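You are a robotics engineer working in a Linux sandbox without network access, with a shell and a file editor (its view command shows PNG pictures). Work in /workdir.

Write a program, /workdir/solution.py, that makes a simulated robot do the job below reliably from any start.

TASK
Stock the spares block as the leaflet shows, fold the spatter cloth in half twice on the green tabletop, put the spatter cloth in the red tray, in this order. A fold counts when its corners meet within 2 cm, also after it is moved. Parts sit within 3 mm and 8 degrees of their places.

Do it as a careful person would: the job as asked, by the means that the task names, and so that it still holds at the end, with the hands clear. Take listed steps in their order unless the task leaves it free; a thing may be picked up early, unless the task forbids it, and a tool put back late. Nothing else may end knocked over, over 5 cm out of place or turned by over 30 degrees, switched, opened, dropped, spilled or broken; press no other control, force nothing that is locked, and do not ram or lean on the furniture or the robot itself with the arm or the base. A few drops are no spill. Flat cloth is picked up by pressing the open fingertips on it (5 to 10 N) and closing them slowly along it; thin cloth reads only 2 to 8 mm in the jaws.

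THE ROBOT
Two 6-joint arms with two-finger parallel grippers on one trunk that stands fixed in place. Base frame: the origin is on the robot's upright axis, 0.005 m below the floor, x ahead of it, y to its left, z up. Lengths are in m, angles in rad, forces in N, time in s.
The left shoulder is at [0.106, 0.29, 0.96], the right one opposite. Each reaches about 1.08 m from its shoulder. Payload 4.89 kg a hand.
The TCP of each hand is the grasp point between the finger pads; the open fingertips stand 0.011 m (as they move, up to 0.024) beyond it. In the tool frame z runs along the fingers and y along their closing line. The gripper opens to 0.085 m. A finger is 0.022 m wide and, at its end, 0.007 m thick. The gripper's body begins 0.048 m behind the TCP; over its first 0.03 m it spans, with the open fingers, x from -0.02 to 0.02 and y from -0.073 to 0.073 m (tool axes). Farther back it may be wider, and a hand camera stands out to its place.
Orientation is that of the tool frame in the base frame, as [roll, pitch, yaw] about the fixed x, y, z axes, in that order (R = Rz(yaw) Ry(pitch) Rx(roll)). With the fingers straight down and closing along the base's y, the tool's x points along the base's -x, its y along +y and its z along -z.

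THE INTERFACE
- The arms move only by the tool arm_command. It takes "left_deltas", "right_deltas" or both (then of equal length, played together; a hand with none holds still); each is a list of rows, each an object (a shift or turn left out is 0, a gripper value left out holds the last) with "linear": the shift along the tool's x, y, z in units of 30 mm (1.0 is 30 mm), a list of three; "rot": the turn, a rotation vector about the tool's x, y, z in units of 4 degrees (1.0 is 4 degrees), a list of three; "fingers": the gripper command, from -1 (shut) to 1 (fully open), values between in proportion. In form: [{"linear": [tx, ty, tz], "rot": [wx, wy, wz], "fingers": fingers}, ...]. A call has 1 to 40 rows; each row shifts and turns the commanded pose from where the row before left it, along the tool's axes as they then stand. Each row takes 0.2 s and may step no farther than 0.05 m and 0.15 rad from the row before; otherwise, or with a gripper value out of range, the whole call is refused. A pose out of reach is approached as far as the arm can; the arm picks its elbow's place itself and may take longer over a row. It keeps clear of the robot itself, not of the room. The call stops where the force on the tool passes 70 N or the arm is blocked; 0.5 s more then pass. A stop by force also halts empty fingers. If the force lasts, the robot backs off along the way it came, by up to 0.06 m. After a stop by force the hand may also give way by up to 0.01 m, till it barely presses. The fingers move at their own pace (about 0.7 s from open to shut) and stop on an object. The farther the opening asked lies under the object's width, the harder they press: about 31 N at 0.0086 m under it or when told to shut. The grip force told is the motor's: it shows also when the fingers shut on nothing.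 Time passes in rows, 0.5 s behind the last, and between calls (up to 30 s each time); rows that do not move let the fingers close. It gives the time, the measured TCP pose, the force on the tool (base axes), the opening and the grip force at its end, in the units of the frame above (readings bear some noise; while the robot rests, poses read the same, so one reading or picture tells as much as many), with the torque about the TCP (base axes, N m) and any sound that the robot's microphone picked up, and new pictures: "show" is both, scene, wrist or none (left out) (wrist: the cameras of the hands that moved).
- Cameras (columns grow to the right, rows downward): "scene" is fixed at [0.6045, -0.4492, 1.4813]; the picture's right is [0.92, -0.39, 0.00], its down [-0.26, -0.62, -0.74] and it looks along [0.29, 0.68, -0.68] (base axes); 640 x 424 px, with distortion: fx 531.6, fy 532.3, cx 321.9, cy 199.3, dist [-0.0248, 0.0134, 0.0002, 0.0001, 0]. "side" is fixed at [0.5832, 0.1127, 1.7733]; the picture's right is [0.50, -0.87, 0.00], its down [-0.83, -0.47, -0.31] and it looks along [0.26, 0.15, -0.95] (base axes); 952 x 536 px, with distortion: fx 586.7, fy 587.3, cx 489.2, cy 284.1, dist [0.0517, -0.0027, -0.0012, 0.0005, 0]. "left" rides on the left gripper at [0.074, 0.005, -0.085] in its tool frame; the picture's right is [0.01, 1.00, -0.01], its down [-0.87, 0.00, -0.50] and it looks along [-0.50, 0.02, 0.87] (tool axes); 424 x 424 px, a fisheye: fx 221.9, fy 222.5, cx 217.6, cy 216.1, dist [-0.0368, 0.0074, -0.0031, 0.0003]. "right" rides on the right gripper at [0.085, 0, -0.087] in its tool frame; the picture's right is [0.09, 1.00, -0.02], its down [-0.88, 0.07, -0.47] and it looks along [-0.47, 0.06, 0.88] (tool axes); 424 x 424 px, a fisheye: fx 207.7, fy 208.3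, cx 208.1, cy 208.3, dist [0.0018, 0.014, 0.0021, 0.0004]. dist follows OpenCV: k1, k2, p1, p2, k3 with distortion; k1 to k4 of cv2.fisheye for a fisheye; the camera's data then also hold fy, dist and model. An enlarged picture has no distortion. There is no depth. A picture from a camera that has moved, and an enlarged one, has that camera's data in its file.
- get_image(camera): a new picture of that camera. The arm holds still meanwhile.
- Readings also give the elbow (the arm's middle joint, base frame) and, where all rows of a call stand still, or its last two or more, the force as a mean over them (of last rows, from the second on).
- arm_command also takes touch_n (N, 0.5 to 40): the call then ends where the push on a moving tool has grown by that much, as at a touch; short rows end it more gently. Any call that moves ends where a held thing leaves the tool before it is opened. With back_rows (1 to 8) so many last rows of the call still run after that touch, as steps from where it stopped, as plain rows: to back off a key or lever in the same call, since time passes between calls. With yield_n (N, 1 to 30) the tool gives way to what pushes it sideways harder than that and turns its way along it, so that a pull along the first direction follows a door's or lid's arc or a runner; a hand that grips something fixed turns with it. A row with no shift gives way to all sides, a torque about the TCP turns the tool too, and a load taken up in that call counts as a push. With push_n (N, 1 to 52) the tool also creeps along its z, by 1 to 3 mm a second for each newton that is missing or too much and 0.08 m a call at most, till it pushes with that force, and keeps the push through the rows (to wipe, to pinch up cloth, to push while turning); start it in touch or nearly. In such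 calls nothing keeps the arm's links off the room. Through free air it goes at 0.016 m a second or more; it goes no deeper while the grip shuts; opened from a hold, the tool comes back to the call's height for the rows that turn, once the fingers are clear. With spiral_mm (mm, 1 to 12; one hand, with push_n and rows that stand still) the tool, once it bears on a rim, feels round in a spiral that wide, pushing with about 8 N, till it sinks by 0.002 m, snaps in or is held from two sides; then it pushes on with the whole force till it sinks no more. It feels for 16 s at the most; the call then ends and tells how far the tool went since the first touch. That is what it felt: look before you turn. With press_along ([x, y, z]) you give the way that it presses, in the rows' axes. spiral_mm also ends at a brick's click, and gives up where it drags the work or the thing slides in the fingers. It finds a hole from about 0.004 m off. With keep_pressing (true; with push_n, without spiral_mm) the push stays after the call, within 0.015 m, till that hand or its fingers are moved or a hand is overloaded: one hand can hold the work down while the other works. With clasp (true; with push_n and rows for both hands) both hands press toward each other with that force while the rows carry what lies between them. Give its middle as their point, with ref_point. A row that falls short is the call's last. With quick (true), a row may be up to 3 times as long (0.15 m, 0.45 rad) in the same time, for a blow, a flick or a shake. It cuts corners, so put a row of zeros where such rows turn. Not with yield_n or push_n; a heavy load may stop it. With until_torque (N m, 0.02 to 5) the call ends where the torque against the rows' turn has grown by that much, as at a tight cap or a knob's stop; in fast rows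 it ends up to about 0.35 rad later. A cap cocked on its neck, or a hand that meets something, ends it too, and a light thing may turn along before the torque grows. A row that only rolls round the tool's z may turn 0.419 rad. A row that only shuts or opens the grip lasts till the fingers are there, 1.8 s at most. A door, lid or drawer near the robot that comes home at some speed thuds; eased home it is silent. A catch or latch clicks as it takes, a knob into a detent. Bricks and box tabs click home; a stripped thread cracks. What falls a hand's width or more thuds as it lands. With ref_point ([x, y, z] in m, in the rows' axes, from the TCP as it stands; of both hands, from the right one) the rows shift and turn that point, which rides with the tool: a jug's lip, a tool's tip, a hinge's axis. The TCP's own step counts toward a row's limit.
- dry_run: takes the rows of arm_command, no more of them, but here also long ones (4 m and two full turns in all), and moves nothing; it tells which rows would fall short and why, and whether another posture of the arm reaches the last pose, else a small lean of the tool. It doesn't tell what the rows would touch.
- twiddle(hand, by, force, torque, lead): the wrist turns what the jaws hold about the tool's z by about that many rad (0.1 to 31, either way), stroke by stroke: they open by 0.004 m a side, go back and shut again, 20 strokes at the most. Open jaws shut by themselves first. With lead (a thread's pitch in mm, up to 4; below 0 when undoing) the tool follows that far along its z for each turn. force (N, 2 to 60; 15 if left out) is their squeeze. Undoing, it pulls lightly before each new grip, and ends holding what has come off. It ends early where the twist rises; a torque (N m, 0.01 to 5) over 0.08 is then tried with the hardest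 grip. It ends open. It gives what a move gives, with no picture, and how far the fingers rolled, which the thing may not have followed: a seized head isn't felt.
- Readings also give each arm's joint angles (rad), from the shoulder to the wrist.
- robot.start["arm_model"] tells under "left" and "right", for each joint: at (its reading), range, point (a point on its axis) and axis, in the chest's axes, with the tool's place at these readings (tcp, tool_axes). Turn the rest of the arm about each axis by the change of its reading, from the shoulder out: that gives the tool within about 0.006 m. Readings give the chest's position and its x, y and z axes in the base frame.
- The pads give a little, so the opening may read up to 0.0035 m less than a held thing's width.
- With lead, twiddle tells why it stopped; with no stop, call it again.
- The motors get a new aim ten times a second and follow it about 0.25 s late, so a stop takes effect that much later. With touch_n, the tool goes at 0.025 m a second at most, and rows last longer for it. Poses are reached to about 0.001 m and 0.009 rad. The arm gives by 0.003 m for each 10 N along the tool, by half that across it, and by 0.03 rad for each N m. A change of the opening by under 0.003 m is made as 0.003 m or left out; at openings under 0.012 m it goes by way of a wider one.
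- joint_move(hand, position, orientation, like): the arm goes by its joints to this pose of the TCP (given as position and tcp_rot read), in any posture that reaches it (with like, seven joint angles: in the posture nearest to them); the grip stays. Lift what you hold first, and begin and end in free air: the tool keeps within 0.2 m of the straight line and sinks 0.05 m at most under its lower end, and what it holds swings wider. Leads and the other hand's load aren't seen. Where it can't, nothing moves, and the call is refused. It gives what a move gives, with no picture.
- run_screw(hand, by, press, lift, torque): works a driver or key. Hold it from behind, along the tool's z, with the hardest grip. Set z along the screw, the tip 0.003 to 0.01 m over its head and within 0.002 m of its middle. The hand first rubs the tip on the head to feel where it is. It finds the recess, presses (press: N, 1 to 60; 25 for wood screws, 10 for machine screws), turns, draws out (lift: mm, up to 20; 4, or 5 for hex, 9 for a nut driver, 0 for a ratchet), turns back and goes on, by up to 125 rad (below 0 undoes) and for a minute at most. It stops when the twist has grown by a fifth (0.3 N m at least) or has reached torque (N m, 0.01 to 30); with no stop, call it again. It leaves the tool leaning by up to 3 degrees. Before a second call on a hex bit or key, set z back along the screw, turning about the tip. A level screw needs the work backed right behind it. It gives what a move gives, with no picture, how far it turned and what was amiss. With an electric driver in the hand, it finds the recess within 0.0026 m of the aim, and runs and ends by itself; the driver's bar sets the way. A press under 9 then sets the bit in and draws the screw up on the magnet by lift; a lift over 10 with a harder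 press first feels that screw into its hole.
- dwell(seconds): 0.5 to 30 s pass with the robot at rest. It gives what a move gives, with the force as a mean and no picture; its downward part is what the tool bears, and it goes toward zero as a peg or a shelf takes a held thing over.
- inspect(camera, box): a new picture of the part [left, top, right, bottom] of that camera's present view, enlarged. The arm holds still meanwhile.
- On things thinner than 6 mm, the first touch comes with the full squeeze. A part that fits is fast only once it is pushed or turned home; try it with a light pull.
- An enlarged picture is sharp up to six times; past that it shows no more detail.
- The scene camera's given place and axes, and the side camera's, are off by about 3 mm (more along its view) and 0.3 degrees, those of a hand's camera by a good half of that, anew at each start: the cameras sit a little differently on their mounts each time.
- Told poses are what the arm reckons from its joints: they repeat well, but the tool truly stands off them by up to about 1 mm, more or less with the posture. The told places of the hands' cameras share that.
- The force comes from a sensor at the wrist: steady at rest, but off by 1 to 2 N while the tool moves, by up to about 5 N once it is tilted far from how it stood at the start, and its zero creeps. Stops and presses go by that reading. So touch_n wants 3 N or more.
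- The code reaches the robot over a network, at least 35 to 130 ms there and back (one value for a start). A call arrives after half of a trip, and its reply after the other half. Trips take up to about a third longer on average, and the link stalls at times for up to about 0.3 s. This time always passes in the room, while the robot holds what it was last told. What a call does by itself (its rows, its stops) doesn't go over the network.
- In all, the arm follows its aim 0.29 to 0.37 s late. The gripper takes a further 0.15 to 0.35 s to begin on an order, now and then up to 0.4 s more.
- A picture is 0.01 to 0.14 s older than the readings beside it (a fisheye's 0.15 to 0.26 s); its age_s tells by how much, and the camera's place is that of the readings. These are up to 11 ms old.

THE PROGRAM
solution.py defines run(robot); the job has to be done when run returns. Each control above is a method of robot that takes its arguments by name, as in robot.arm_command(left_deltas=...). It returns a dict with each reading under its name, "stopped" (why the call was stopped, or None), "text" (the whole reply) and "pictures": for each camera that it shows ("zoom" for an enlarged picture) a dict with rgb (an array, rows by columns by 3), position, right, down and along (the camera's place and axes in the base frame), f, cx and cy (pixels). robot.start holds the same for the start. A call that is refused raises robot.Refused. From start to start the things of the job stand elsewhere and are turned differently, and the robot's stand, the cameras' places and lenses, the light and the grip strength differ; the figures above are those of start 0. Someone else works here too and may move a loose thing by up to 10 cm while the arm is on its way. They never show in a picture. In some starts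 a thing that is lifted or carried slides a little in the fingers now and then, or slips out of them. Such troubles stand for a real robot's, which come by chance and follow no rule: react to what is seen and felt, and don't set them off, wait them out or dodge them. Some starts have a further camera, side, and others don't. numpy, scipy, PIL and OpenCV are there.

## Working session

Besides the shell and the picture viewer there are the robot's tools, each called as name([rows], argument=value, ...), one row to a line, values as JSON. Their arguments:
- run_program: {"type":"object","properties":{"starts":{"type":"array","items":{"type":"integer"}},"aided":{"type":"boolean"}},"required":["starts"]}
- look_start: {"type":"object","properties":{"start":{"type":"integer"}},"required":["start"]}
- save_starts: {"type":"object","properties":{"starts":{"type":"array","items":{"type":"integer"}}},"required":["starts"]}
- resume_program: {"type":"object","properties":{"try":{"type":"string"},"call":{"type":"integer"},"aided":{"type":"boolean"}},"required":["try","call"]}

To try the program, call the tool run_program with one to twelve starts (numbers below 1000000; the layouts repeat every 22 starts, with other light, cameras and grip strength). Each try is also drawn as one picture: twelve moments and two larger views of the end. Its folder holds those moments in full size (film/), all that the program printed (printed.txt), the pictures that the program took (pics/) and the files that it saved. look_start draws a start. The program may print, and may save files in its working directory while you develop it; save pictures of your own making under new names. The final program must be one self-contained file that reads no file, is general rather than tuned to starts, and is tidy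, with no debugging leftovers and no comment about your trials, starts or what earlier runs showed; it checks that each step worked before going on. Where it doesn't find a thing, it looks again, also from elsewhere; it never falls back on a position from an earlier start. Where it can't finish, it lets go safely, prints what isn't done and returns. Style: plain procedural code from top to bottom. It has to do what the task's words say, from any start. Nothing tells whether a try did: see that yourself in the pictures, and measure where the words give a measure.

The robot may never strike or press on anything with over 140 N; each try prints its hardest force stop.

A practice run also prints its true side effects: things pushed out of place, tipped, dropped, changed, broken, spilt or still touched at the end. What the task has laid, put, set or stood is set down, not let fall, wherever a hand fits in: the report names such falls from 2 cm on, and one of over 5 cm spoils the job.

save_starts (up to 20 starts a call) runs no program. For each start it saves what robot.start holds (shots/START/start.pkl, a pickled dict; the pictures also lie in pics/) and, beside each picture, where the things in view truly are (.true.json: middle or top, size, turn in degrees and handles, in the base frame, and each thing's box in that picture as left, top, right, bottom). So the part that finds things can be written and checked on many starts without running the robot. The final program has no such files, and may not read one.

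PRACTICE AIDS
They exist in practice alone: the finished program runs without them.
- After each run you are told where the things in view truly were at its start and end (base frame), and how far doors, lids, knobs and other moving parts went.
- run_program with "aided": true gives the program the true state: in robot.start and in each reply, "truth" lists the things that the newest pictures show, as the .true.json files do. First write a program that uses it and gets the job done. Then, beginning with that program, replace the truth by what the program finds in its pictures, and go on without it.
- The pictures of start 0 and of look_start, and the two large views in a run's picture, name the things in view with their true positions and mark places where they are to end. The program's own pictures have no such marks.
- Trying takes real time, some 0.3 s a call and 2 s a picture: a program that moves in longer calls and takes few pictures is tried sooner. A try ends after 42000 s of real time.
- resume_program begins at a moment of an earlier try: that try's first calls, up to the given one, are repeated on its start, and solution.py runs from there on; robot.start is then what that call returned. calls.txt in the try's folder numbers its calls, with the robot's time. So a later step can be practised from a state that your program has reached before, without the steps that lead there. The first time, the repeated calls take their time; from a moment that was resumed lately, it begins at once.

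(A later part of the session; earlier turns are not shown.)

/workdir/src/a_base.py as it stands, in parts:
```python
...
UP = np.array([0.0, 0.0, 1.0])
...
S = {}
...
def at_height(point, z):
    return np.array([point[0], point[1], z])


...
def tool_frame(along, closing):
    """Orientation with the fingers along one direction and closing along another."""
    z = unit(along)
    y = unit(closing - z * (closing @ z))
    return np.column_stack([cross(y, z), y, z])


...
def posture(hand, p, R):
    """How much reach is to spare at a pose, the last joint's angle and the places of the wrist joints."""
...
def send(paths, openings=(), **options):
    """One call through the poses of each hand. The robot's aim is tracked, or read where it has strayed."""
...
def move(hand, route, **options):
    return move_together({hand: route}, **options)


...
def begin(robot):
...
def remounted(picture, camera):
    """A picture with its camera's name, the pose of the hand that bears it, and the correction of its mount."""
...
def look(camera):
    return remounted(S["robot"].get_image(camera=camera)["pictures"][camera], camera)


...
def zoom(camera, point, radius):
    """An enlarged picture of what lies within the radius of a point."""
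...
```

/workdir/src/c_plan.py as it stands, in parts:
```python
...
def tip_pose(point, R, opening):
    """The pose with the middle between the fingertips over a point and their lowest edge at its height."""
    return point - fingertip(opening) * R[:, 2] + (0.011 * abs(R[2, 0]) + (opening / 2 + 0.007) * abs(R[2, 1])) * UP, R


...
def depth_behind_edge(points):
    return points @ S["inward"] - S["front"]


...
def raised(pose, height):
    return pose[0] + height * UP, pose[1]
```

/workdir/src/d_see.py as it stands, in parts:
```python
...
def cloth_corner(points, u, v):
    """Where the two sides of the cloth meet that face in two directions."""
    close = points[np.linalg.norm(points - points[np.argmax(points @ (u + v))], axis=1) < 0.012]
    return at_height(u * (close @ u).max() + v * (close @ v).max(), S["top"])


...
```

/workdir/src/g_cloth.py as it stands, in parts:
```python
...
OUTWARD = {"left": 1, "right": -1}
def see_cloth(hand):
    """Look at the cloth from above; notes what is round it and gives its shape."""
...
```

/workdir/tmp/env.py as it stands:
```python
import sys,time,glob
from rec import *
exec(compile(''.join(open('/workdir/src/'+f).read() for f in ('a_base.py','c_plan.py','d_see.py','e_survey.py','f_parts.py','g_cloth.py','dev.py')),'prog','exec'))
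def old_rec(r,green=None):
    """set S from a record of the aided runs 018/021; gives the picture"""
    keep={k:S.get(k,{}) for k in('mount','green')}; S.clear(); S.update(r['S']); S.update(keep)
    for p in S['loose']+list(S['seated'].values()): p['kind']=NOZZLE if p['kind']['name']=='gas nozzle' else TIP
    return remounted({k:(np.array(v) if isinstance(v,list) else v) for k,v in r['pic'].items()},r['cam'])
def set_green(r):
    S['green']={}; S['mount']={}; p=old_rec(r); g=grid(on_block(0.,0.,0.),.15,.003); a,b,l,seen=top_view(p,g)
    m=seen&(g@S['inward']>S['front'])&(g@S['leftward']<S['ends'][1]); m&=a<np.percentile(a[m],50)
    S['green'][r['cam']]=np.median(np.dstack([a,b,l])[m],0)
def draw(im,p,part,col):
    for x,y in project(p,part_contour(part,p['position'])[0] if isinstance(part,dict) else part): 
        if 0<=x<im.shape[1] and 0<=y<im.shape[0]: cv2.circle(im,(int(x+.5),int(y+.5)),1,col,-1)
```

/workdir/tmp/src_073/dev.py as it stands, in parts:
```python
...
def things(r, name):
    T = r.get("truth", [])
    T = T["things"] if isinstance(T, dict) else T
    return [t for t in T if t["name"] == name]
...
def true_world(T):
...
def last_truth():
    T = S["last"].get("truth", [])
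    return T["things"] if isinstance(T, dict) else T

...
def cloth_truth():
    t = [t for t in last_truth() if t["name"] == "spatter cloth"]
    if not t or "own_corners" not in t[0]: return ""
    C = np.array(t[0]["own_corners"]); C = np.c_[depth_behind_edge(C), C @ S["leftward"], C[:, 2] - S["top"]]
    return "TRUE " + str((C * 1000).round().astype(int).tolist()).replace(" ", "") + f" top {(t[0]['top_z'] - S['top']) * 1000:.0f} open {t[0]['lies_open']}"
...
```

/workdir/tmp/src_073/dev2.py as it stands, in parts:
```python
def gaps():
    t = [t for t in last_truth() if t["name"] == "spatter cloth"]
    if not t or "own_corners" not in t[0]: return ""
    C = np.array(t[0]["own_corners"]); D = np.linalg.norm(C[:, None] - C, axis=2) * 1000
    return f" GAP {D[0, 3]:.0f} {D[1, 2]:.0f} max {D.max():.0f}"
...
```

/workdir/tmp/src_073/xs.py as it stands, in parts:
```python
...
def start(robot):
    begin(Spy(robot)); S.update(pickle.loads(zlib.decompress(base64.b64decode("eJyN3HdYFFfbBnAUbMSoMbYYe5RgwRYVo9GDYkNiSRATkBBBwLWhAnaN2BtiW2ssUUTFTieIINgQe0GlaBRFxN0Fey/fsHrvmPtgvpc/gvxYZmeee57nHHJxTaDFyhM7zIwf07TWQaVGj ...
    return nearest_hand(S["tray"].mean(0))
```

```bash
cd /workdir && cp solution.py tmp/solution_081.py && rm -rf tmp/src_081 && mkdir tmp/src_081 && cp src/[a-h]_*.py tmp/src_081/ && python - <<'EOF'
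import numpy as np
C={214:[[0.855, 0.356, 0.741], [0.857, 0.359, 0.742], [0.863, 0.358, 0.745], [0.859, 0.357, 0.738]],
215:[[0.888, 0.303, 0.749], [0.892, 0.301, 0.75], [0.898, 0.301, 0.751], [0.894, 0.304, 0.744]],
216:[[0.946, 0.408, 0.753], [0.947, 0.404, 0.754], [0.949, 0.4, 0.756], [0.947, 0.404, 0.751]],
217:[[0.852, 0.562, 0.742], [0.852, 0.556, 0.744], [0.856, 0.551, 0.746], [0.856, 0.56, 0.74]],
218:[[0.907, -0.281, 0.753], [0.918, -0.277, 0.751], [0.919, -0.281, 0.75], [0.925, -0.282, 0.762]],
219:[[0.864, -0.413, 0.74], [0.859, -0.411, 0.738], [0.866, -0.41, 0.737], [0.865, -0.411, 0.743]],
220:[[0.898, 0.306, 0.754], [0.901, 0.306, 0.755], [0.909, 0.306, 0.757], [0.905, 0.308, 0.75]],
221:[[0.932, -0.221, 0.753], [0.928, -0.21, 0.753], [0.932, -0.21, 0.751], [0.931, -0.196, 0.755]],
222:[[0.874, -0.263, 0.742], [0.868, -0.266, 0.741], [0.873, -0.267, 0.739], [0.877, -0.26, 0.745]],
223:[[0.891, 0.284, 0.753], [0.898, 0.281, 0.754], [0.905, 0.281, 0.756], [0.895, 0.287, 0.749]],
224:[[0.945, 0.375, 0.744], [0.942, 0.368, 0.746], [0.945, 0.369, 0.748], [0.938, 0.366, 0.742]]}
for k,c in C.items():
    c=np.array(c); D=np.linalg.norm(c[:,None]-c,axis=2)*1000; print(k, round(D.max(),1), np.unravel_index(D.argmax(),D.shape))
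EOF
for s in 218 221; do echo == $s; grep -n "get_image" runs/081_start$s/calls.txt | tail -16 | tr '\n' ';'; echo; done
```

```text
214 9.2 (np.int64(0), np.int64(2))
215 10.4 (np.int64(0), np.int64(2))
216 9.1 (np.int64(0), np.int64(2))
217 12.4 (np.int64(0), np.int64(2))
218 20.1 (np.int64(0), np.int64(3))
219 7.8 (np.int64(1), np.int64(3))
220 11.4 (np.int64(0), np.int64(2))
221 25.1 (np.int64(0), np.int64(3))
222 11.5 (np.int64(1), np.int64(3))
223 14.6 (np.int64(0), np.int64(2))
224 11.6 (np.int64(0), np.int64(3))
== 218
192:192 396.7 s get_image;200:200 423.4 s get_image;203:203 430.0 s get_image;204:204 430.1 s get_image;211:211 446.7 s get_image;219:219 474.7 s get_image;220:220 474.8 s get_image;225:225 489.4 s get_image;228:228 493.6 s get_image;235:235 510.9 s get_image;242:242 532.6 s get_image;250:250 553.6 s get_image;253:253 557.4 s get_image;261:261 579.3 s get_image;269:269 598.6 s get_image;276:276 617.1 s get_image;
== 221
164:164 335.3 s get_image;172:172 361.8 s get_image;175:175 368.5 s get_image;176:176 368.5 s get_image;183:183 386.0 s get_image;191:191 412.1 s get_image;192:192 412.1 s get_image;197:197 426.7 s get_image;200:200 430.6 s get_image;207:207 448.3 s get_image;214:214 468.3 s get_image;222:222 489.3 s get_image;225:225 492.4 s get_image;232:232 513.4 s get_image;240:240 533.1 s get_image;247:247 551.9 s get_image;
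```

```bash
cd /workdir && cat tmp/r4.py; cat src/xf.py src/xc.py src/xp.py; grep -h "GAP" runs/07[0-9]_*/log.txt runs/06[5-9]_*/log.txt 2>/dev/null | wc -l
```

```text
# top views of the cloth pictures of runs: r4.py dirs...
exec(open('/workdir/tmp/env.py').read())
import os
ims=[];lab=[]
R0=float(os.environ.get("R",0.13)); SK=int(os.environ.get("SK",0))
for d in sys.argv[1:]:
    last=None;k=0
    for r in recs(d):
        if "see_cloth" in r["tags"]:
            S["green"]=r["S"]["green"]; S["mount"]=r["S"]["mount"]; p=old_rec(r)
            t=[t for t in r["truth"] if t["name"]=="spatter cloth"]
            if not t: continue
            C=np.array(t[0]["own_corners"])
            if last is not None and np.abs(C-last).max()<0.003: continue
            last=C; k+=1
            if k<=SK or k>int(os.environ.get("MX",99)): continue
            c=at_height(np.array(t[0]["corners"]).mean(0),S["top"]+0.004)
            s=np.arange(R0,-R0,-R0/150)
            g=c+s[:,None,None]*S["inward"]+s[None,:,None]*S["leftward"]
            im=sample(p,p["rgb"],g).copy()
            for i,q in enumerate(C):
                e=p["position"]; q=e+(q-e)*(c[2]-e[2])/(q[2]-e[2])
                cv2.circle(im,(int((R0-(q-c)@S["leftward"])/R0*150),int((R0-(q-c)@S["inward"])/R0*150)),2,[(255,0,0),(0,255,0),(0,0,255),(255,0,255)][i],-1)
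            ims.append(im); lab.append(f"{d[-7:]} {r['n']}")
sheet(ims,int(os.environ.get("C",5)),labels=lab,scale=float(os.environ.get("Z",.7)))

trace("seat_part", "overlook", "sight_block", "look_at_part", "take", "set_down", "hover_over_seat", "insert", "go", "update_block", "staging", only_bad=True)
trace("survey", after=lambda: world()[:200])
_run = run
def run(robot): PEEK[0] = 1; _run(Spy(robot))

def run(robot):
    PEEK[0] = 1
    try: fold_and_stow(start(robot))
    except RuntimeError as e: print("FAILED", e)
    let_go()

def run(robot):
    begin(Spy(robot))
    print(robot.start["text"][:700])
    r = S["robot"].get_image(camera="scene"); S["cameras"]["scene"] = remounted(r["pictures"]["scene"], "scene")
    t = things(r, "red tray")[0]
    zoom("scene", np.array(t["top"]) + [0, 0, 0.07], 0.17)
    look("left")
879
```

```bash
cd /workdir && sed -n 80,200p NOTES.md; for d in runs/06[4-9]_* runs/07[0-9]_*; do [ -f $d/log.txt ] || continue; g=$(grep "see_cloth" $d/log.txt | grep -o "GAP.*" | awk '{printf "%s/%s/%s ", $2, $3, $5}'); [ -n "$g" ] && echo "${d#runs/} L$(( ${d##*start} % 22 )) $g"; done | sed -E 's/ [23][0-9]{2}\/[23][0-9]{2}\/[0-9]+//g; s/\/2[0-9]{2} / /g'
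```

```text
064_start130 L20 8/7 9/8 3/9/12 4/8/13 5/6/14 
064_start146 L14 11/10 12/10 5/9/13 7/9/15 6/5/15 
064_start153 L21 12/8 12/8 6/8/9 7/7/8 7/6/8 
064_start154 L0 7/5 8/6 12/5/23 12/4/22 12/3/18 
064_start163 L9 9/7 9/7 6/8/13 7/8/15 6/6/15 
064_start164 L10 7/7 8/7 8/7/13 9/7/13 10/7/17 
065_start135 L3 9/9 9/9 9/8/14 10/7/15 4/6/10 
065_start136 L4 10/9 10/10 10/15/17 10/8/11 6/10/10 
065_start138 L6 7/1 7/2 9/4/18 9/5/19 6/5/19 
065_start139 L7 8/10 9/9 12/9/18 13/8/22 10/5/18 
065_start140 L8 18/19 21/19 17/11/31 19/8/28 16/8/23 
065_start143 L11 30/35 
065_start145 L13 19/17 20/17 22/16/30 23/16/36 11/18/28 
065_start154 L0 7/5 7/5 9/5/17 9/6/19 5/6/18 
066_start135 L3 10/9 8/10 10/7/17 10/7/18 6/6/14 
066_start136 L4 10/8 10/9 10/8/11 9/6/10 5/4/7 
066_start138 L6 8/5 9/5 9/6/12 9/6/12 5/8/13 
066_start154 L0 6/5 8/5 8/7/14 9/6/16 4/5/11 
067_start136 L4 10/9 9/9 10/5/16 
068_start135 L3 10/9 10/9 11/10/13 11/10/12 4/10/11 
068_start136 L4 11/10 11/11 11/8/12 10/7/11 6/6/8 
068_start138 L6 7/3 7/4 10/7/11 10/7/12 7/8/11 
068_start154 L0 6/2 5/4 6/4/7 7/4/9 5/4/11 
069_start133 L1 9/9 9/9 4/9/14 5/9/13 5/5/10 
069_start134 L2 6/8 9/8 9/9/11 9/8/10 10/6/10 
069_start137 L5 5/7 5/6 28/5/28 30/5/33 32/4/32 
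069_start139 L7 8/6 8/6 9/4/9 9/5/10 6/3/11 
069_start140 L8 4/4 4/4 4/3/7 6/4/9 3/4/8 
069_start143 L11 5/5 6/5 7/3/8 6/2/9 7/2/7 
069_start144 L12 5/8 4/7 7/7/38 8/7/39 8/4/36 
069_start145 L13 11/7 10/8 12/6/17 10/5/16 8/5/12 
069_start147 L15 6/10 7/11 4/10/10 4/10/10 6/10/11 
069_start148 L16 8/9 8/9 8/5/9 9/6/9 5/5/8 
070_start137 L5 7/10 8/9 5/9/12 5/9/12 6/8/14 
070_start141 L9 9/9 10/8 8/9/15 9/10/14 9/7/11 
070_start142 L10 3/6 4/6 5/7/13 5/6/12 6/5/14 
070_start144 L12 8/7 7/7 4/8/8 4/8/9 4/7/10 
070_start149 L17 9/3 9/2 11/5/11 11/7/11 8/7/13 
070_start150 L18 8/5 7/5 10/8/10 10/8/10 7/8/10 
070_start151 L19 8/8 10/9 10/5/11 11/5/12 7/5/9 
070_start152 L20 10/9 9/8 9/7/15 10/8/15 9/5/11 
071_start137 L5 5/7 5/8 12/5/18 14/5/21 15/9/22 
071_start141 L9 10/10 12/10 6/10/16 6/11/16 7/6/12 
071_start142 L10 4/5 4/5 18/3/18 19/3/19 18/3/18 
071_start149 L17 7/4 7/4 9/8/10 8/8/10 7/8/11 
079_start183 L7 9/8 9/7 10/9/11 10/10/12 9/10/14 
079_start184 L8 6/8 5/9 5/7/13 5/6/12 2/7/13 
```

```bash
cd /workdir
cat > src/xr.py <<'EOF'

def run(robot):
    begin(Spy(robot))
    r = S["robot"].get_image(camera="scene"); S["cameras"]["scene"] = remounted(r["pictures"]["scene"], "scene")
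    true_world(last_truth())
    t = things(r, "spatter cloth")[0]
    print(cloth_truth(), gaps())
    zoom("scene", np.array(t["own_corners"]).mean(0), 0.12)
    look("right"); look("left")
EOF
./mk dev2 xr; cat f2; cat tmp/state.py; cat src/x22.py; sed -n 205,226p runs/081_start221/calls.txt
```

```text
#!/bin/bash
cd /workdir/tmp; python r12.py ${TAG:-fold_second} $(for r in "$@"; do ls -d ../runs/${r}_*; done) | sed -E 's/ w[0-9]+//g; s/C\[\[([-0-9]+),[^]]*\],\[([-0-9]+),[^]]*\],\[([-0-9]+),[^]]*\],\[([-0-9]+),[^]]*\]\]/C \1 \2 \3 \4/' | cut -c1-175
# state.py run call: bake the program's state at a call of an earlier run into src/xs.py (resume(robot) restores it)
exec(open('/workdir/tmp/env.py').read())
import base64, zlib
last=None
for r in recs('/workdir/runs/'+sys.argv[1]):
    if r["n"]>int(sys.argv[2]): break
    last=r
s={k:v for k,v in last["S"].items() if k not in("pose","width","grip","aim","arm")}
if "clutter" in s: s["clutter"]=s["clutter"][::max(1,len(s["clutter"])//1500)]
b=base64.b64encode(zlib.compress(pickle.dumps(s))).decode()
open('/workdir/src/xs.py','w').write(f'''
import base64, zlib
def start(robot):
    begin(Spy(robot)); S.update(pickle.loads(zlib.decompress(base64.b64decode("{b}")))); S["cameras"] = {{}}
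    return nearest_hand(S["tray"].mean(0))
''')
print(last["n"],len(b),list(s))

_cc2 = carry_cloth
def carry_cloth(hold, edge, path, **k):
    if len(path) != 3 or not holding_cloth(hold): return _cc2(hold, edge, path, **k)
    return all([_cc2(hold, edge, [p], **k) for p in path]) if STEPWISE else _cc2(hold, edge, path, **k)
STEPWISE = 1
def run(robot):
    PEEK[0] = 1
    hand = start(robot)
    tips = {h: S["pose"][h][0] + lower_fingertip(S["pose"][h][1], 0) for h in HANDS}
    a = np.linalg.norm(tips["left"] - tips["right"]) / 2
    hold = {h: (OUTWARD[h] * a, round(20 * math.asin(S["pose"][h][1][:, 2] @ S["leftward"] / math.sin(CLAMP_TILT))) / 20) for h in HANDS}
    shape = cloth_shape(S["cloth"], S["inward"]); near = near_edge(shape)
    bite = -depth_behind_edge(near[0]) - EDGE_GAP - 0.011 * abs(math.sin(hold["left"][1]))
    P(short(shape), rel(near[0]), rel((tips["left"] + tips["right"]) / 2), bite, hold)
    turn_over(hand, shape, near, hold, bite); see_cloth(hand)
205 444.5 s arm_command
206 448.2 s arm_command
207 448.3 s get_image
208 453.7 s arm_command
209 455.8 s arm_command
210 457.8 s arm_command
211 460.9 s arm_command
212 463.4 s arm_command
213 468.3 s arm_command
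214 468.3 s get_image
215 472.7 s arm_command
216 475.3 s arm_command
217 477.0 s arm_command
218 478.3 s arm_command
219 479.9 s arm_command
220 483.1 s arm_command
221 489.2 s arm_command
222 489.3 s get_image
223 491.0 s arm_command
224 492.3 s arm_command
225 492.4 s get_image
226 493.5 s arm_command
```

resume_program(try="081_start221", call=222, aided=true)

```text
start 221: the program ran to its end; ended at 490 s after 4 calls; force stops 0; side effects: none; picture: runs/082_start221/film.png
truly, at the start (base frame, m): spares block middle [0.92, 0.102, 0.768], turned 63.0 degrees; gas nozzle middle [0.85, -0.041, 0.771], turned -51.0 degrees; contact tip middle [0.79, -0.091, 0.75], turned 45.0 degrees; gas nozzle middle [0.801, -0.019, 0.771], turned 28.0 degrees; contact tip middle [0.754, -0.118, 0.75], turned 52.0 degrees; gas nozzle middle [0.665, -0.146, 0.771], turned -169.0 degrees; contact tip middle [0.852, -0.124, 0.75], turned 57.0 degrees; gas nozzle middle [0.918, -0.035, 0.771], turned 39.0 degrees; contact tip middle [0.832, -0.169, 0.75], turned 55.0 degrees; spatter cloth middle [0.768, -0.36, 0.746], its own corners [[0.753, -0.158, 0.745], [0.565, -0.365, 0.746], [0.793, -0.55, 0.745], [0.955, -0.365, 0.745]], 97% lying open; green tabletop top [0.611, -0.715, 0.744], turned -129.0 degrees; red tray top [1.023, -0.207, 0.748], turned -134.0 degrees; black paint tin middle [0.797, 0.347, 0.805], turned 136.0 degrees; blue work t-shirt middle [0.449, -0.623, 0.767], its own corners (two of the hem, then the upper outer ends) [[0.631, -0.516, 0.745], [0.484, -0.577, 0.745], [0.518, -0.722, 0.756], [0.587, -0.572, 0.76]], the middle of its top edge [0.359, -0.759, 0.785], 23% lying open
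truly, at the end (base frame, m): spares block middle [0.92, 0.102, 0.768], turned 63.0 degrees; gas nozzle middle [0.93, 0.17, 0.795], turned 22.0 degrees; contact tip middle [0.968, 0.15, 0.779], turned 133.0 degrees; gas nozzle middle [0.891, 0.093, 0.795], turned 88.0 degrees; contact tip middle [0.929, 0.074, 0.779], turned 90.0 degrees; gas nozzle middle [0.872, 0.055, 0.795], turned -80.0 degrees; contact tip middle [0.949, 0.112, 0.779], turned 60.0 degrees; gas nozzle middle [0.911, 0.132, 0.795], turned 128.0 degrees; contact tip middle [0.909, 0.035, 0.779], turned 58.0 degrees; spatter cloth middle [0.652, -0.248, 0.752], its own corners [[0.663, -0.338, 0.749], [0.649, -0.34, 0.749], [0.65, -0.335, 0.747], [0.642, -0.336, 0.752]], 26% lying open; green tabletop top [0.611, -0.715, 0.744], turned -129.0 degrees; red tray top [1.023, -0.207, 0.748], turned -134.0 degrees; red tray middle [1.023, -0.207, 0.761], turned -134.0 degrees
TRUE [[153,155,5],[144,144,5],[141,149,3],[136,143,8]] top 28 open 0.26  GAP 21 5 max 21
```

```bash
cd /workdir && ls runs/082_start221/pics/ && ls runs/081_start221/pics/*.png | tail -10 && ls runs/081_start218/pics/*.png | tail -10; cat tmp/env.py; cat tmp/mont.py
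```

```text
263_right.json
263_right.png
264_scene.json
264_scene.png
265_zoom.json
265_zoom.png
266_right.json
266_right.png
267_left.json
267_left.png
runs/081_start221/pics/229_right.png
runs/081_start221/pics/235_right.png
runs/081_start221/pics/238_right.png
runs/081_start221/pics/246_right.png
runs/081_start221/pics/254_right.png
runs/081_start221/pics/262_right.png
runs/081_start221/pics/265_right.png
runs/081_start221/pics/273_right.png
runs/081_start221/pics/282_right.png
runs/081_start221/pics/290_right.png
runs/081_start218/pics/259_right.png
runs/081_start218/pics/264_right.png
runs/081_start218/pics/267_right.png
runs/081_start218/pics/275_right.png
runs/081_start218/pics/283_right.png
runs/081_start218/pics/291_right.png
runs/081_start218/pics/294_right.png
runs/081_start218/pics/303_right.png
runs/081_start218/pics/312_right.png
runs/081_start218/pics/319_right.png
import sys,time,glob
from rec import *
exec(compile(''.join(open('/workdir/src/'+f).read() for f in ('a_base.py','c_plan.py','d_see.py','e_survey.py','f_parts.py','g_cloth.py','dev.py')),'prog','exec'))
def old_rec(r,green=None):
    """set S from a record of the aided runs 018/021; gives the picture"""
    keep={k:S.get(k,{}) for k in('mount','green')}; S.clear(); S.update(r['S']); S.update(keep)
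    for p in S['loose']+list(S['seated'].values()): p['kind']=NOZZLE if p['kind']['name']=='gas nozzle' else TIP
    return remounted({k:(np.array(v) if isinstance(v,list) else v) for k,v in r['pic'].items()},r['cam'])
def set_green(r):
    S['green']={}; S['mount']={}; p=old_rec(r); g=grid(on_block(0.,0.,0.),.15,.003); a,b,l,seen=top_view(p,g)
    m=seen&(g@S['inward']>S['front'])&(g@S['leftward']<S['ends'][1]); m&=a<np.percentile(a[m],50)
    S['green'][r['cam']]=np.median(np.dstack([a,b,l])[m],0)
def draw(im,p,part,col):
    for x,y in project(p,part_contour(part,p['position'])[0] if isinstance(part,dict) else part): 
        if 0<=x<im.shape[1] and 0<=y<im.shape[0]: cv2.circle(im,(int(x+.5),int(y+.5)),1,col,-1)
import cv2, numpy as np, sys
def mont(files,out,cols,scale=1.0):
    ims=[cv2.imread(f) for f in files]
    h=max(i.shape[0] for i in ims); w=max(i.shape[1] for i in ims)
    rows=(len(ims)+cols-1)//cols
    M=np.zeros((rows*h,cols*w,3),np.uint8)
    for k,i in enumerate(ims):
        i=i.copy()
        cv2.putText(i,files[k][-28:],(5,14),0,0.45,(0,255,255),1)
        M[(k//cols)*h:(k//cols)*h+i.shape[0],(k%cols)*w:(k%cols)*w+i.shape[1]]=i
    if scale!=1: M=cv2.resize(M,None,fx=scale,fy=scale,interpolation=cv2.INTER_AREA)
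    cv2.imwrite(out,M)
if __name__=='__main__':
    mont(sys.argv[4:],sys.argv[1],int(sys.argv[2]),float(sys.argv[3]))
```

```bash
cd /workdir && python tmp/mont.py tmp/m.png 4 0.9 $(for n in 246 254 262 290; do echo runs/081_start221/pics/${n}_right.png; done) $(for n in 275 283 291 319; do echo runs/081_start218/pics/${n}_right.png; done)
```

```text
(no output)
```

View /workdir/tmp/m.png

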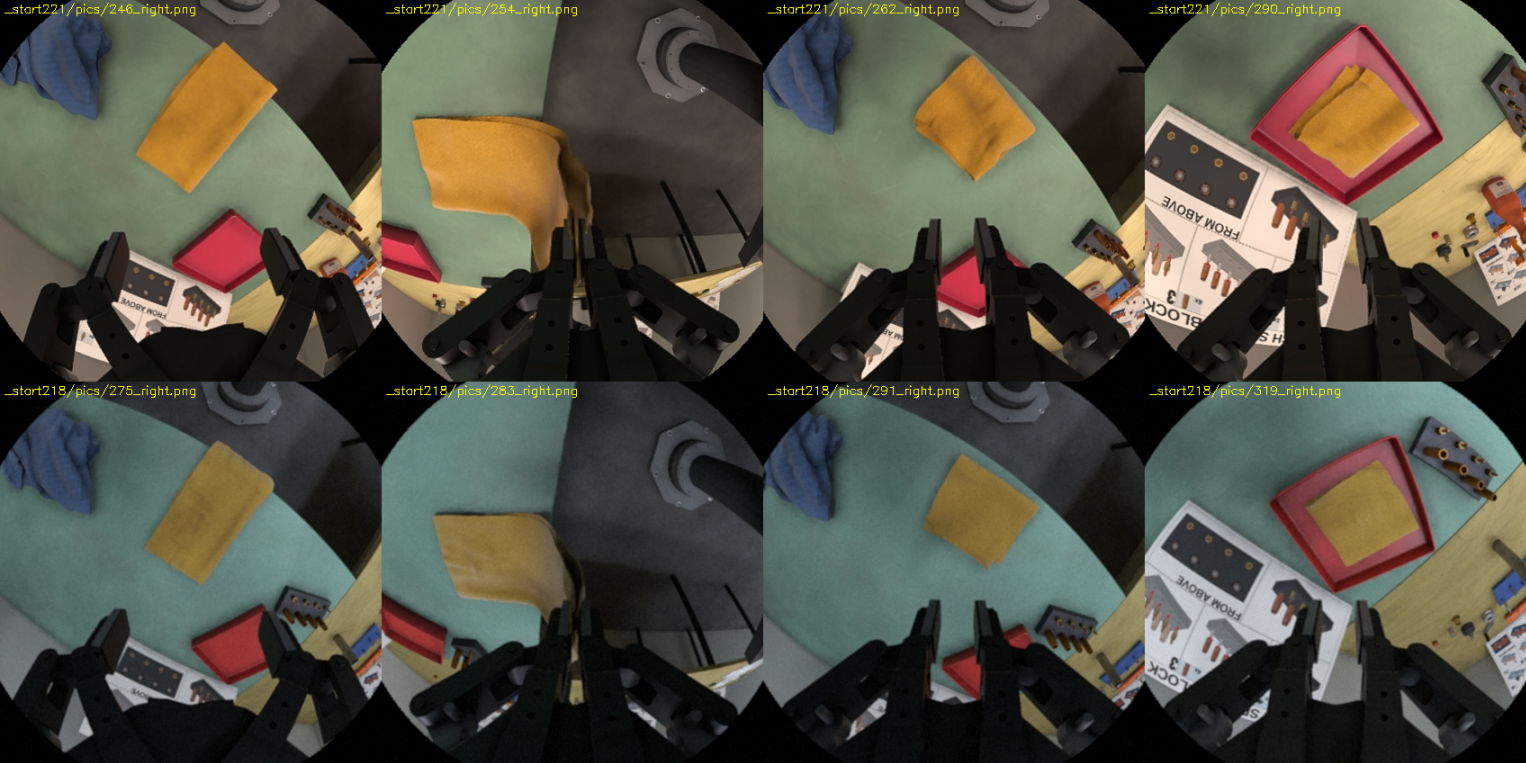

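View /workdir/runs/082_start221/pics/265_zoom.png

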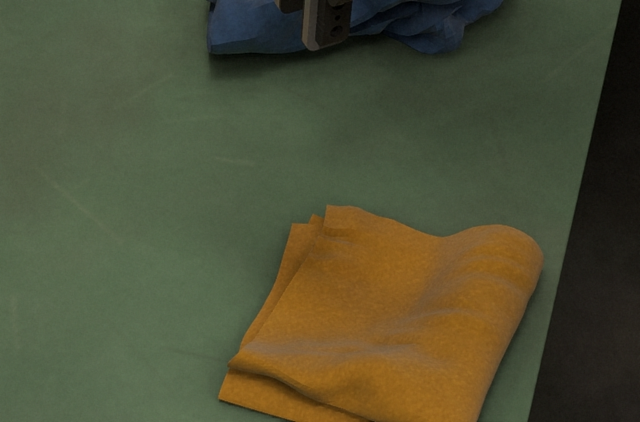

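```bash
cd /workdir && cat > tmp/v4.py <<'EOF'
# per-stage corner offsets from aided logs: v4.py dirs
import sys, re, numpy as np
for d in sys.argv[1:]:
    rows = []
    for l in open(d + '/log.txt'):
        m = re.search(r'TRUE (\[\[.*\]\]) top (\d+)', l)
        if m and ('see_cloth' in l or 'peek' in l or ' clamp ' in l): rows.append((l.split()[0] if 'peek' not in l else 'p', 'see' if 'see_cloth' in l else 'clamp' if ' clamp ' in l else 'peek', np.array(eval(m.group(1))), int(m.group(2)), l))
    cl = [i for i, r in enumerate(rows) if r[1] == 'clamp' and 'None' not in r[4]]
    if len(cl) < 3: continue
    hand = 'left' if 'see_cloth (left)' in open(d + '/log.txt').read() else 'right'
    o = 1 if hand == 'left' else -1
    order = [3, 0, 1, 2] if hand == 'left' else [2, 1, 0, 3]   # bottom .. top
    def f(C, i, j): v = C[order[i]] - C[order[j]]; return f"{v[0]:3d},{o * v[1]:3d}"
    strip = rows[cl[1] - 1][2]; clamped = rows[cl[1]][2]
    k = next(i for i in range(cl[1], len(rows)) if rows[i][1] == 'see')
    landed, after = rows[k - 1][2], rows[k][2]
    print(d[-12:], hand[0], f"L{int(d.split('start')[1]) % 22:<2d} strip far(1-0) {f(strip, 1, 0)} near(2-3) {f(strip, 2, 3)} h{rows[cl[1] - 1][3]:2d}| clamped {f(clamped, 2, 3)} | landed 2-3 {f(landed, 2, 3)} 3-0 {f(landed, 3, 0)} | after 1: {f(after, 1, 0)} 2: {f(after, 2, 0)} 3: {f(after, 3, 0)} h{rows[k][3]}")
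EOF
python tmp/v4.py runs/068_* runs/069_* runs/070_* runs/071_* runs/079_* | sort -k2,2 -s
```

```text
068_start135 l L3  strip far(1-0)   4, 10 near(2-3)  -3,  9 h 7| clamped  -3,  8 | landed 2-3   3,  7 3-0 -11, -1 | after 1:   1, 12 2:   8, 10 3:   1,  3 h15
068_start136 l L4  strip far(1-0)   6,  9 near(2-3)   2, 10 h 7| clamped   2,  9 | landed 2-3   0, 10 3-0  -5, -1 | after 1:   6, 10 2:   6, 11 3:   5,  3 h14
068_start138 l L6  strip far(1-0)   6, -4 near(2-3)  -3,  1 h17| clamped  -3,  1 | landed 2-3   1,  0 3-0  -1,  1 | after 1:  10, -2 2:   9,  3 3:   3,  5 h34
068_start154 l L0  strip far(1-0)   5,  1 near(2-3)   1,  3 h13| clamped   0,  3 | landed 2-3   0,  3 3-0  -7, -1 | after 1:   6,  2 2:   3,  3 3:   0,  2 h26
069_start139 l L7  strip far(1-0)   8,  0 near(2-3)   1,  6 h14| clamped   1,  6 | landed 2-3  -1,  6 3-0  -4,  0 | after 1:   9, -1 2:   5,  6 3:   2,  4 h24
069_start140 l L8  strip far(1-0)   4,  0 near(2-3)   2,  3 h14| clamped   1,  3 | landed 2-3   1,  3 3-0 -13, -3 | after 1:   3,  0 2:   3,  0 3:   4, -3 h28
069_start143 l L11 strip far(1-0)   5, -4 near(2-3)   3,  3 h15| clamped   2,  3 | landed 2-3   0,  3 3-0  -5,  1 | after 1:   6, -3 2:   4,  5 3:   4,  3 h40
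069_start145 l L13 strip far(1-0)   7,  7 near(2-3)   1,  8 h10| clamped   1,  7 | landed 2-3   0,  7 3-0   2,  2 | after 1:   9,  7 2:  11, 13 3:   8,  8 h17
069_start148 l L16 strip far(1-0)   7,  4 near(2-3)   3,  9 h12| clamped   1,  9 | landed 2-3  -1,  9 3-0  -3, -3 | after 1:   6,  4 2:   0,  8 3:  -1,  3 h21
070_start149 l L17 strip far(1-0)   8, -5 near(2-3)  -1,  0 h18| clamped  -2,  0 | landed 2-3   2, -2 3-0  -6, -4 | after 1:  10, -3 2:   8, -6 3:   4, -4 h45
070_start150 l L18 strip far(1-0)   6,  4 near(2-3)  -2,  4 h13| clamped  -4,  4 | landed 2-3   3,  4 3-0  -9,  0 | after 1:   7,  5 2:   8,  4 3:   2,  2 h19
070_start151 l L19 strip far(1-0)   9, -5 near(2-3)   3,  7 h15| clamped   1,  7 | landed 2-3  -1,  7 3-0  -1,-12 | after 1:  10, -3 2:   8, -3 3:   6, -8 h29
071_start149 l L17 strip far(1-0)   6,  0 near(2-3)  -3,  1 h17| clamped  -3,  1 | landed 2-3   2,  0 3-0  -4,  3 | after 1:   9,  0 2:   7,  3 3:   0,  4 h29
079_start183 l L7  strip far(1-0)   5,  6 near(2-3)  -4,  6 h13| clamped  -3,  6 | landed 2-3   3,  6 3-0  -8,  3 | after 1:   7,  7 2:   6,  9 3:  -3,  8 h24
079_start184 l L8  strip far(1-0)   5,  1 near(2-3)   2,  8 h14| clamped   1,  7 | landed 2-3   1,  7 3-0  -8, -5 | after 1:   5,  1 2:  13,  3 3:  10, -3 h17
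069_start133 r L1  strip far(1-0)   6,  7 near(2-3)   2,  9 h10| clamped  -1,  8 | landed 2-3   1,  9 3-0  -1, -2 | after 1:   5,  7 2:  10,  8 3:   8,  5 h19
069_start134 r L2  strip far(1-0)   3,  7 near(2-3)  -3,  9 h 4| clamped  -3, 10 | landed 2-3   4,  8 3-0  -8, -4 | after 1:   1,  8 2:   6,  3 3:   0, -3 h14
069_start137 r L5  strip far(1-0)   6, -3 near(2-3)  -3, -1 h16| clamped  -3,  0 | landed 2-3   1,  0 3-0 -49,-11 | after 1:   4, -1 2:  -2,-10 3: -22,  9 h38
069_start144 r L12 strip far(1-0)   6,  3 near(2-3)   1,  4 h14| clamped   1,  4 | landed 2-3   0,  4 3-0 -59,  5 | after 1:   6,  3 2: -24, 13 3: -30, 15 h26
069_start147 r L15 strip far(1-0)   9, -5 near(2-3)   1,  5 h16| clamped   0,  5 | landed 2-3  -3,  5 3-0  -2, -5 | after 1:   9, -3 2:   6,  1 3:   4,  0 h28
070_start137 r L5  strip far(1-0)   8, -3 near(2-3)   0,  6 h15| clamped   0,  7 | landed 2-3  -1,  7 3-0  -1,-13 | after 1:   8, -1 2:   6, -7 3:   3,-10 h26
070_start141 r L9  strip far(1-0)   2,  8 near(2-3)  -2, 10 h 7| clamped  -7,  7 | landed 2-3   5,  5 3-0  -9, -6 | after 1:   0, 10 2:   4,  0 3:  -1, -4 h15
070_start142 r L10 strip far(1-0)   5,  0 near(2-3)   0,  0 h16| clamped  -4, -3 | landed 2-3   1, -2 3-0  -3, -8 | after 1:   6, -1 2:   7,-10 3:   6, -5 h28
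070_start144 r L12 strip far(1-0)   5,  2 near(2-3)   0,  6 h13| clamped  -1,  7 | landed 2-3   1,  6 3-0  -5, -7 | after 1:   7,  3 2:   6, -1 3:   3, -2 h20
070_start152 r L20 strip far(1-0)   4,  7 near(2-3)   0,  9 h10| clamped  -8,  5 | landed 2-3   4,  2 3-0  -3, -2 | after 1:  -1,  7 2:  13,  1 3:   6,  1 h20
071_start137 r L5  strip far(1-0)   6, -6 near(2-3)  -2, -1 h18| clamped  -3, -2 | landed 2-3   1, -2 3-0 -12,  1 | after 1:   2, -5 2:  -3, -2 3: -10,  9 h29
071_start141 r L9  strip far(1-0)   5,  8 near(2-3)  -1, 12 h 6| clamped  -2, 10 | landed 2-3   3, 11 3-0  -2, -1 | after 1:   3,  9 2:  10, 11 3:   7,  6 h18
071_start142 r L10 strip far(1-0)   5, -1 near(2-3)  -3,  0 h16| clamped  -6, -3 | landed 2-3   3, -3 3-0  -3,  0 | after 1:   3,  0 2:  11, -3 3:  -1, 10 h26
```

```bash
cd /workdir
cat > src/xr.py <<'EOF'

def layers(tag, hand):
    t = things(S["robot"].get_image(camera=hand), "spatter cloth") or things(S["robot"].get_image(camera="scene"), "spatter cloth")
    C = np.array(t[0]["own_corners"]); C = np.c_[depth_behind_edge(C), OUTWARD[hand] * C @ S["leftward"]] * 1000
    C = C[[3, 0, 1, 2] if hand == "left" else [2, 1, 0, 3]]
    print(tag, C[0].round(), (C[1:] - C[0]).round().astype(int).tolist(), "h", round((t[0]["top_z"] - S["top"]) * 1000), gaps())
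def press(hand, point, force, opening=0.0, closing=None):
    pose = tip_pose(at_height(point, S["top"]), tool_frame(-UP, closing), opening)
    if abs(posture(hand, *pose)[1]) > 1.6: pose = tip_pose(at_height(point, S["top"]), tool_frame(-UP, -closing), opening)
    move(hand, [raised(pose, 0.07), raised(pose, 0.04)], opening=opening)
    move(hand, [raised(pose, 0.0)], step=0.004, touch_n=3)
    send({hand: [S["aim"][hand]] * 7}, push_n=force)
    move(hand, [raised(pose, 0.07)], step=0.015)
def run(robot):
    hand = start(robot)
    shape = see_cloth(hand); layers("start", hand)
    out = OUTWARD[hand] * S["leftward"]
    c = cloth_corner(shape["points"], out, -S["inward"])
    for a, b in ((0.012, 0.012), (0.012, 0.05), (0.012, 0.09), (0.008, 0.012)):
        press(hand, c + a * S["inward"] - b * out, 8, 0.0, S["leftward"]); layers((a, b), hand)
    zoom("scene", shape["centre"], 0.12)
EOF
./mk dev2 xr
```

```text
(no output)
```

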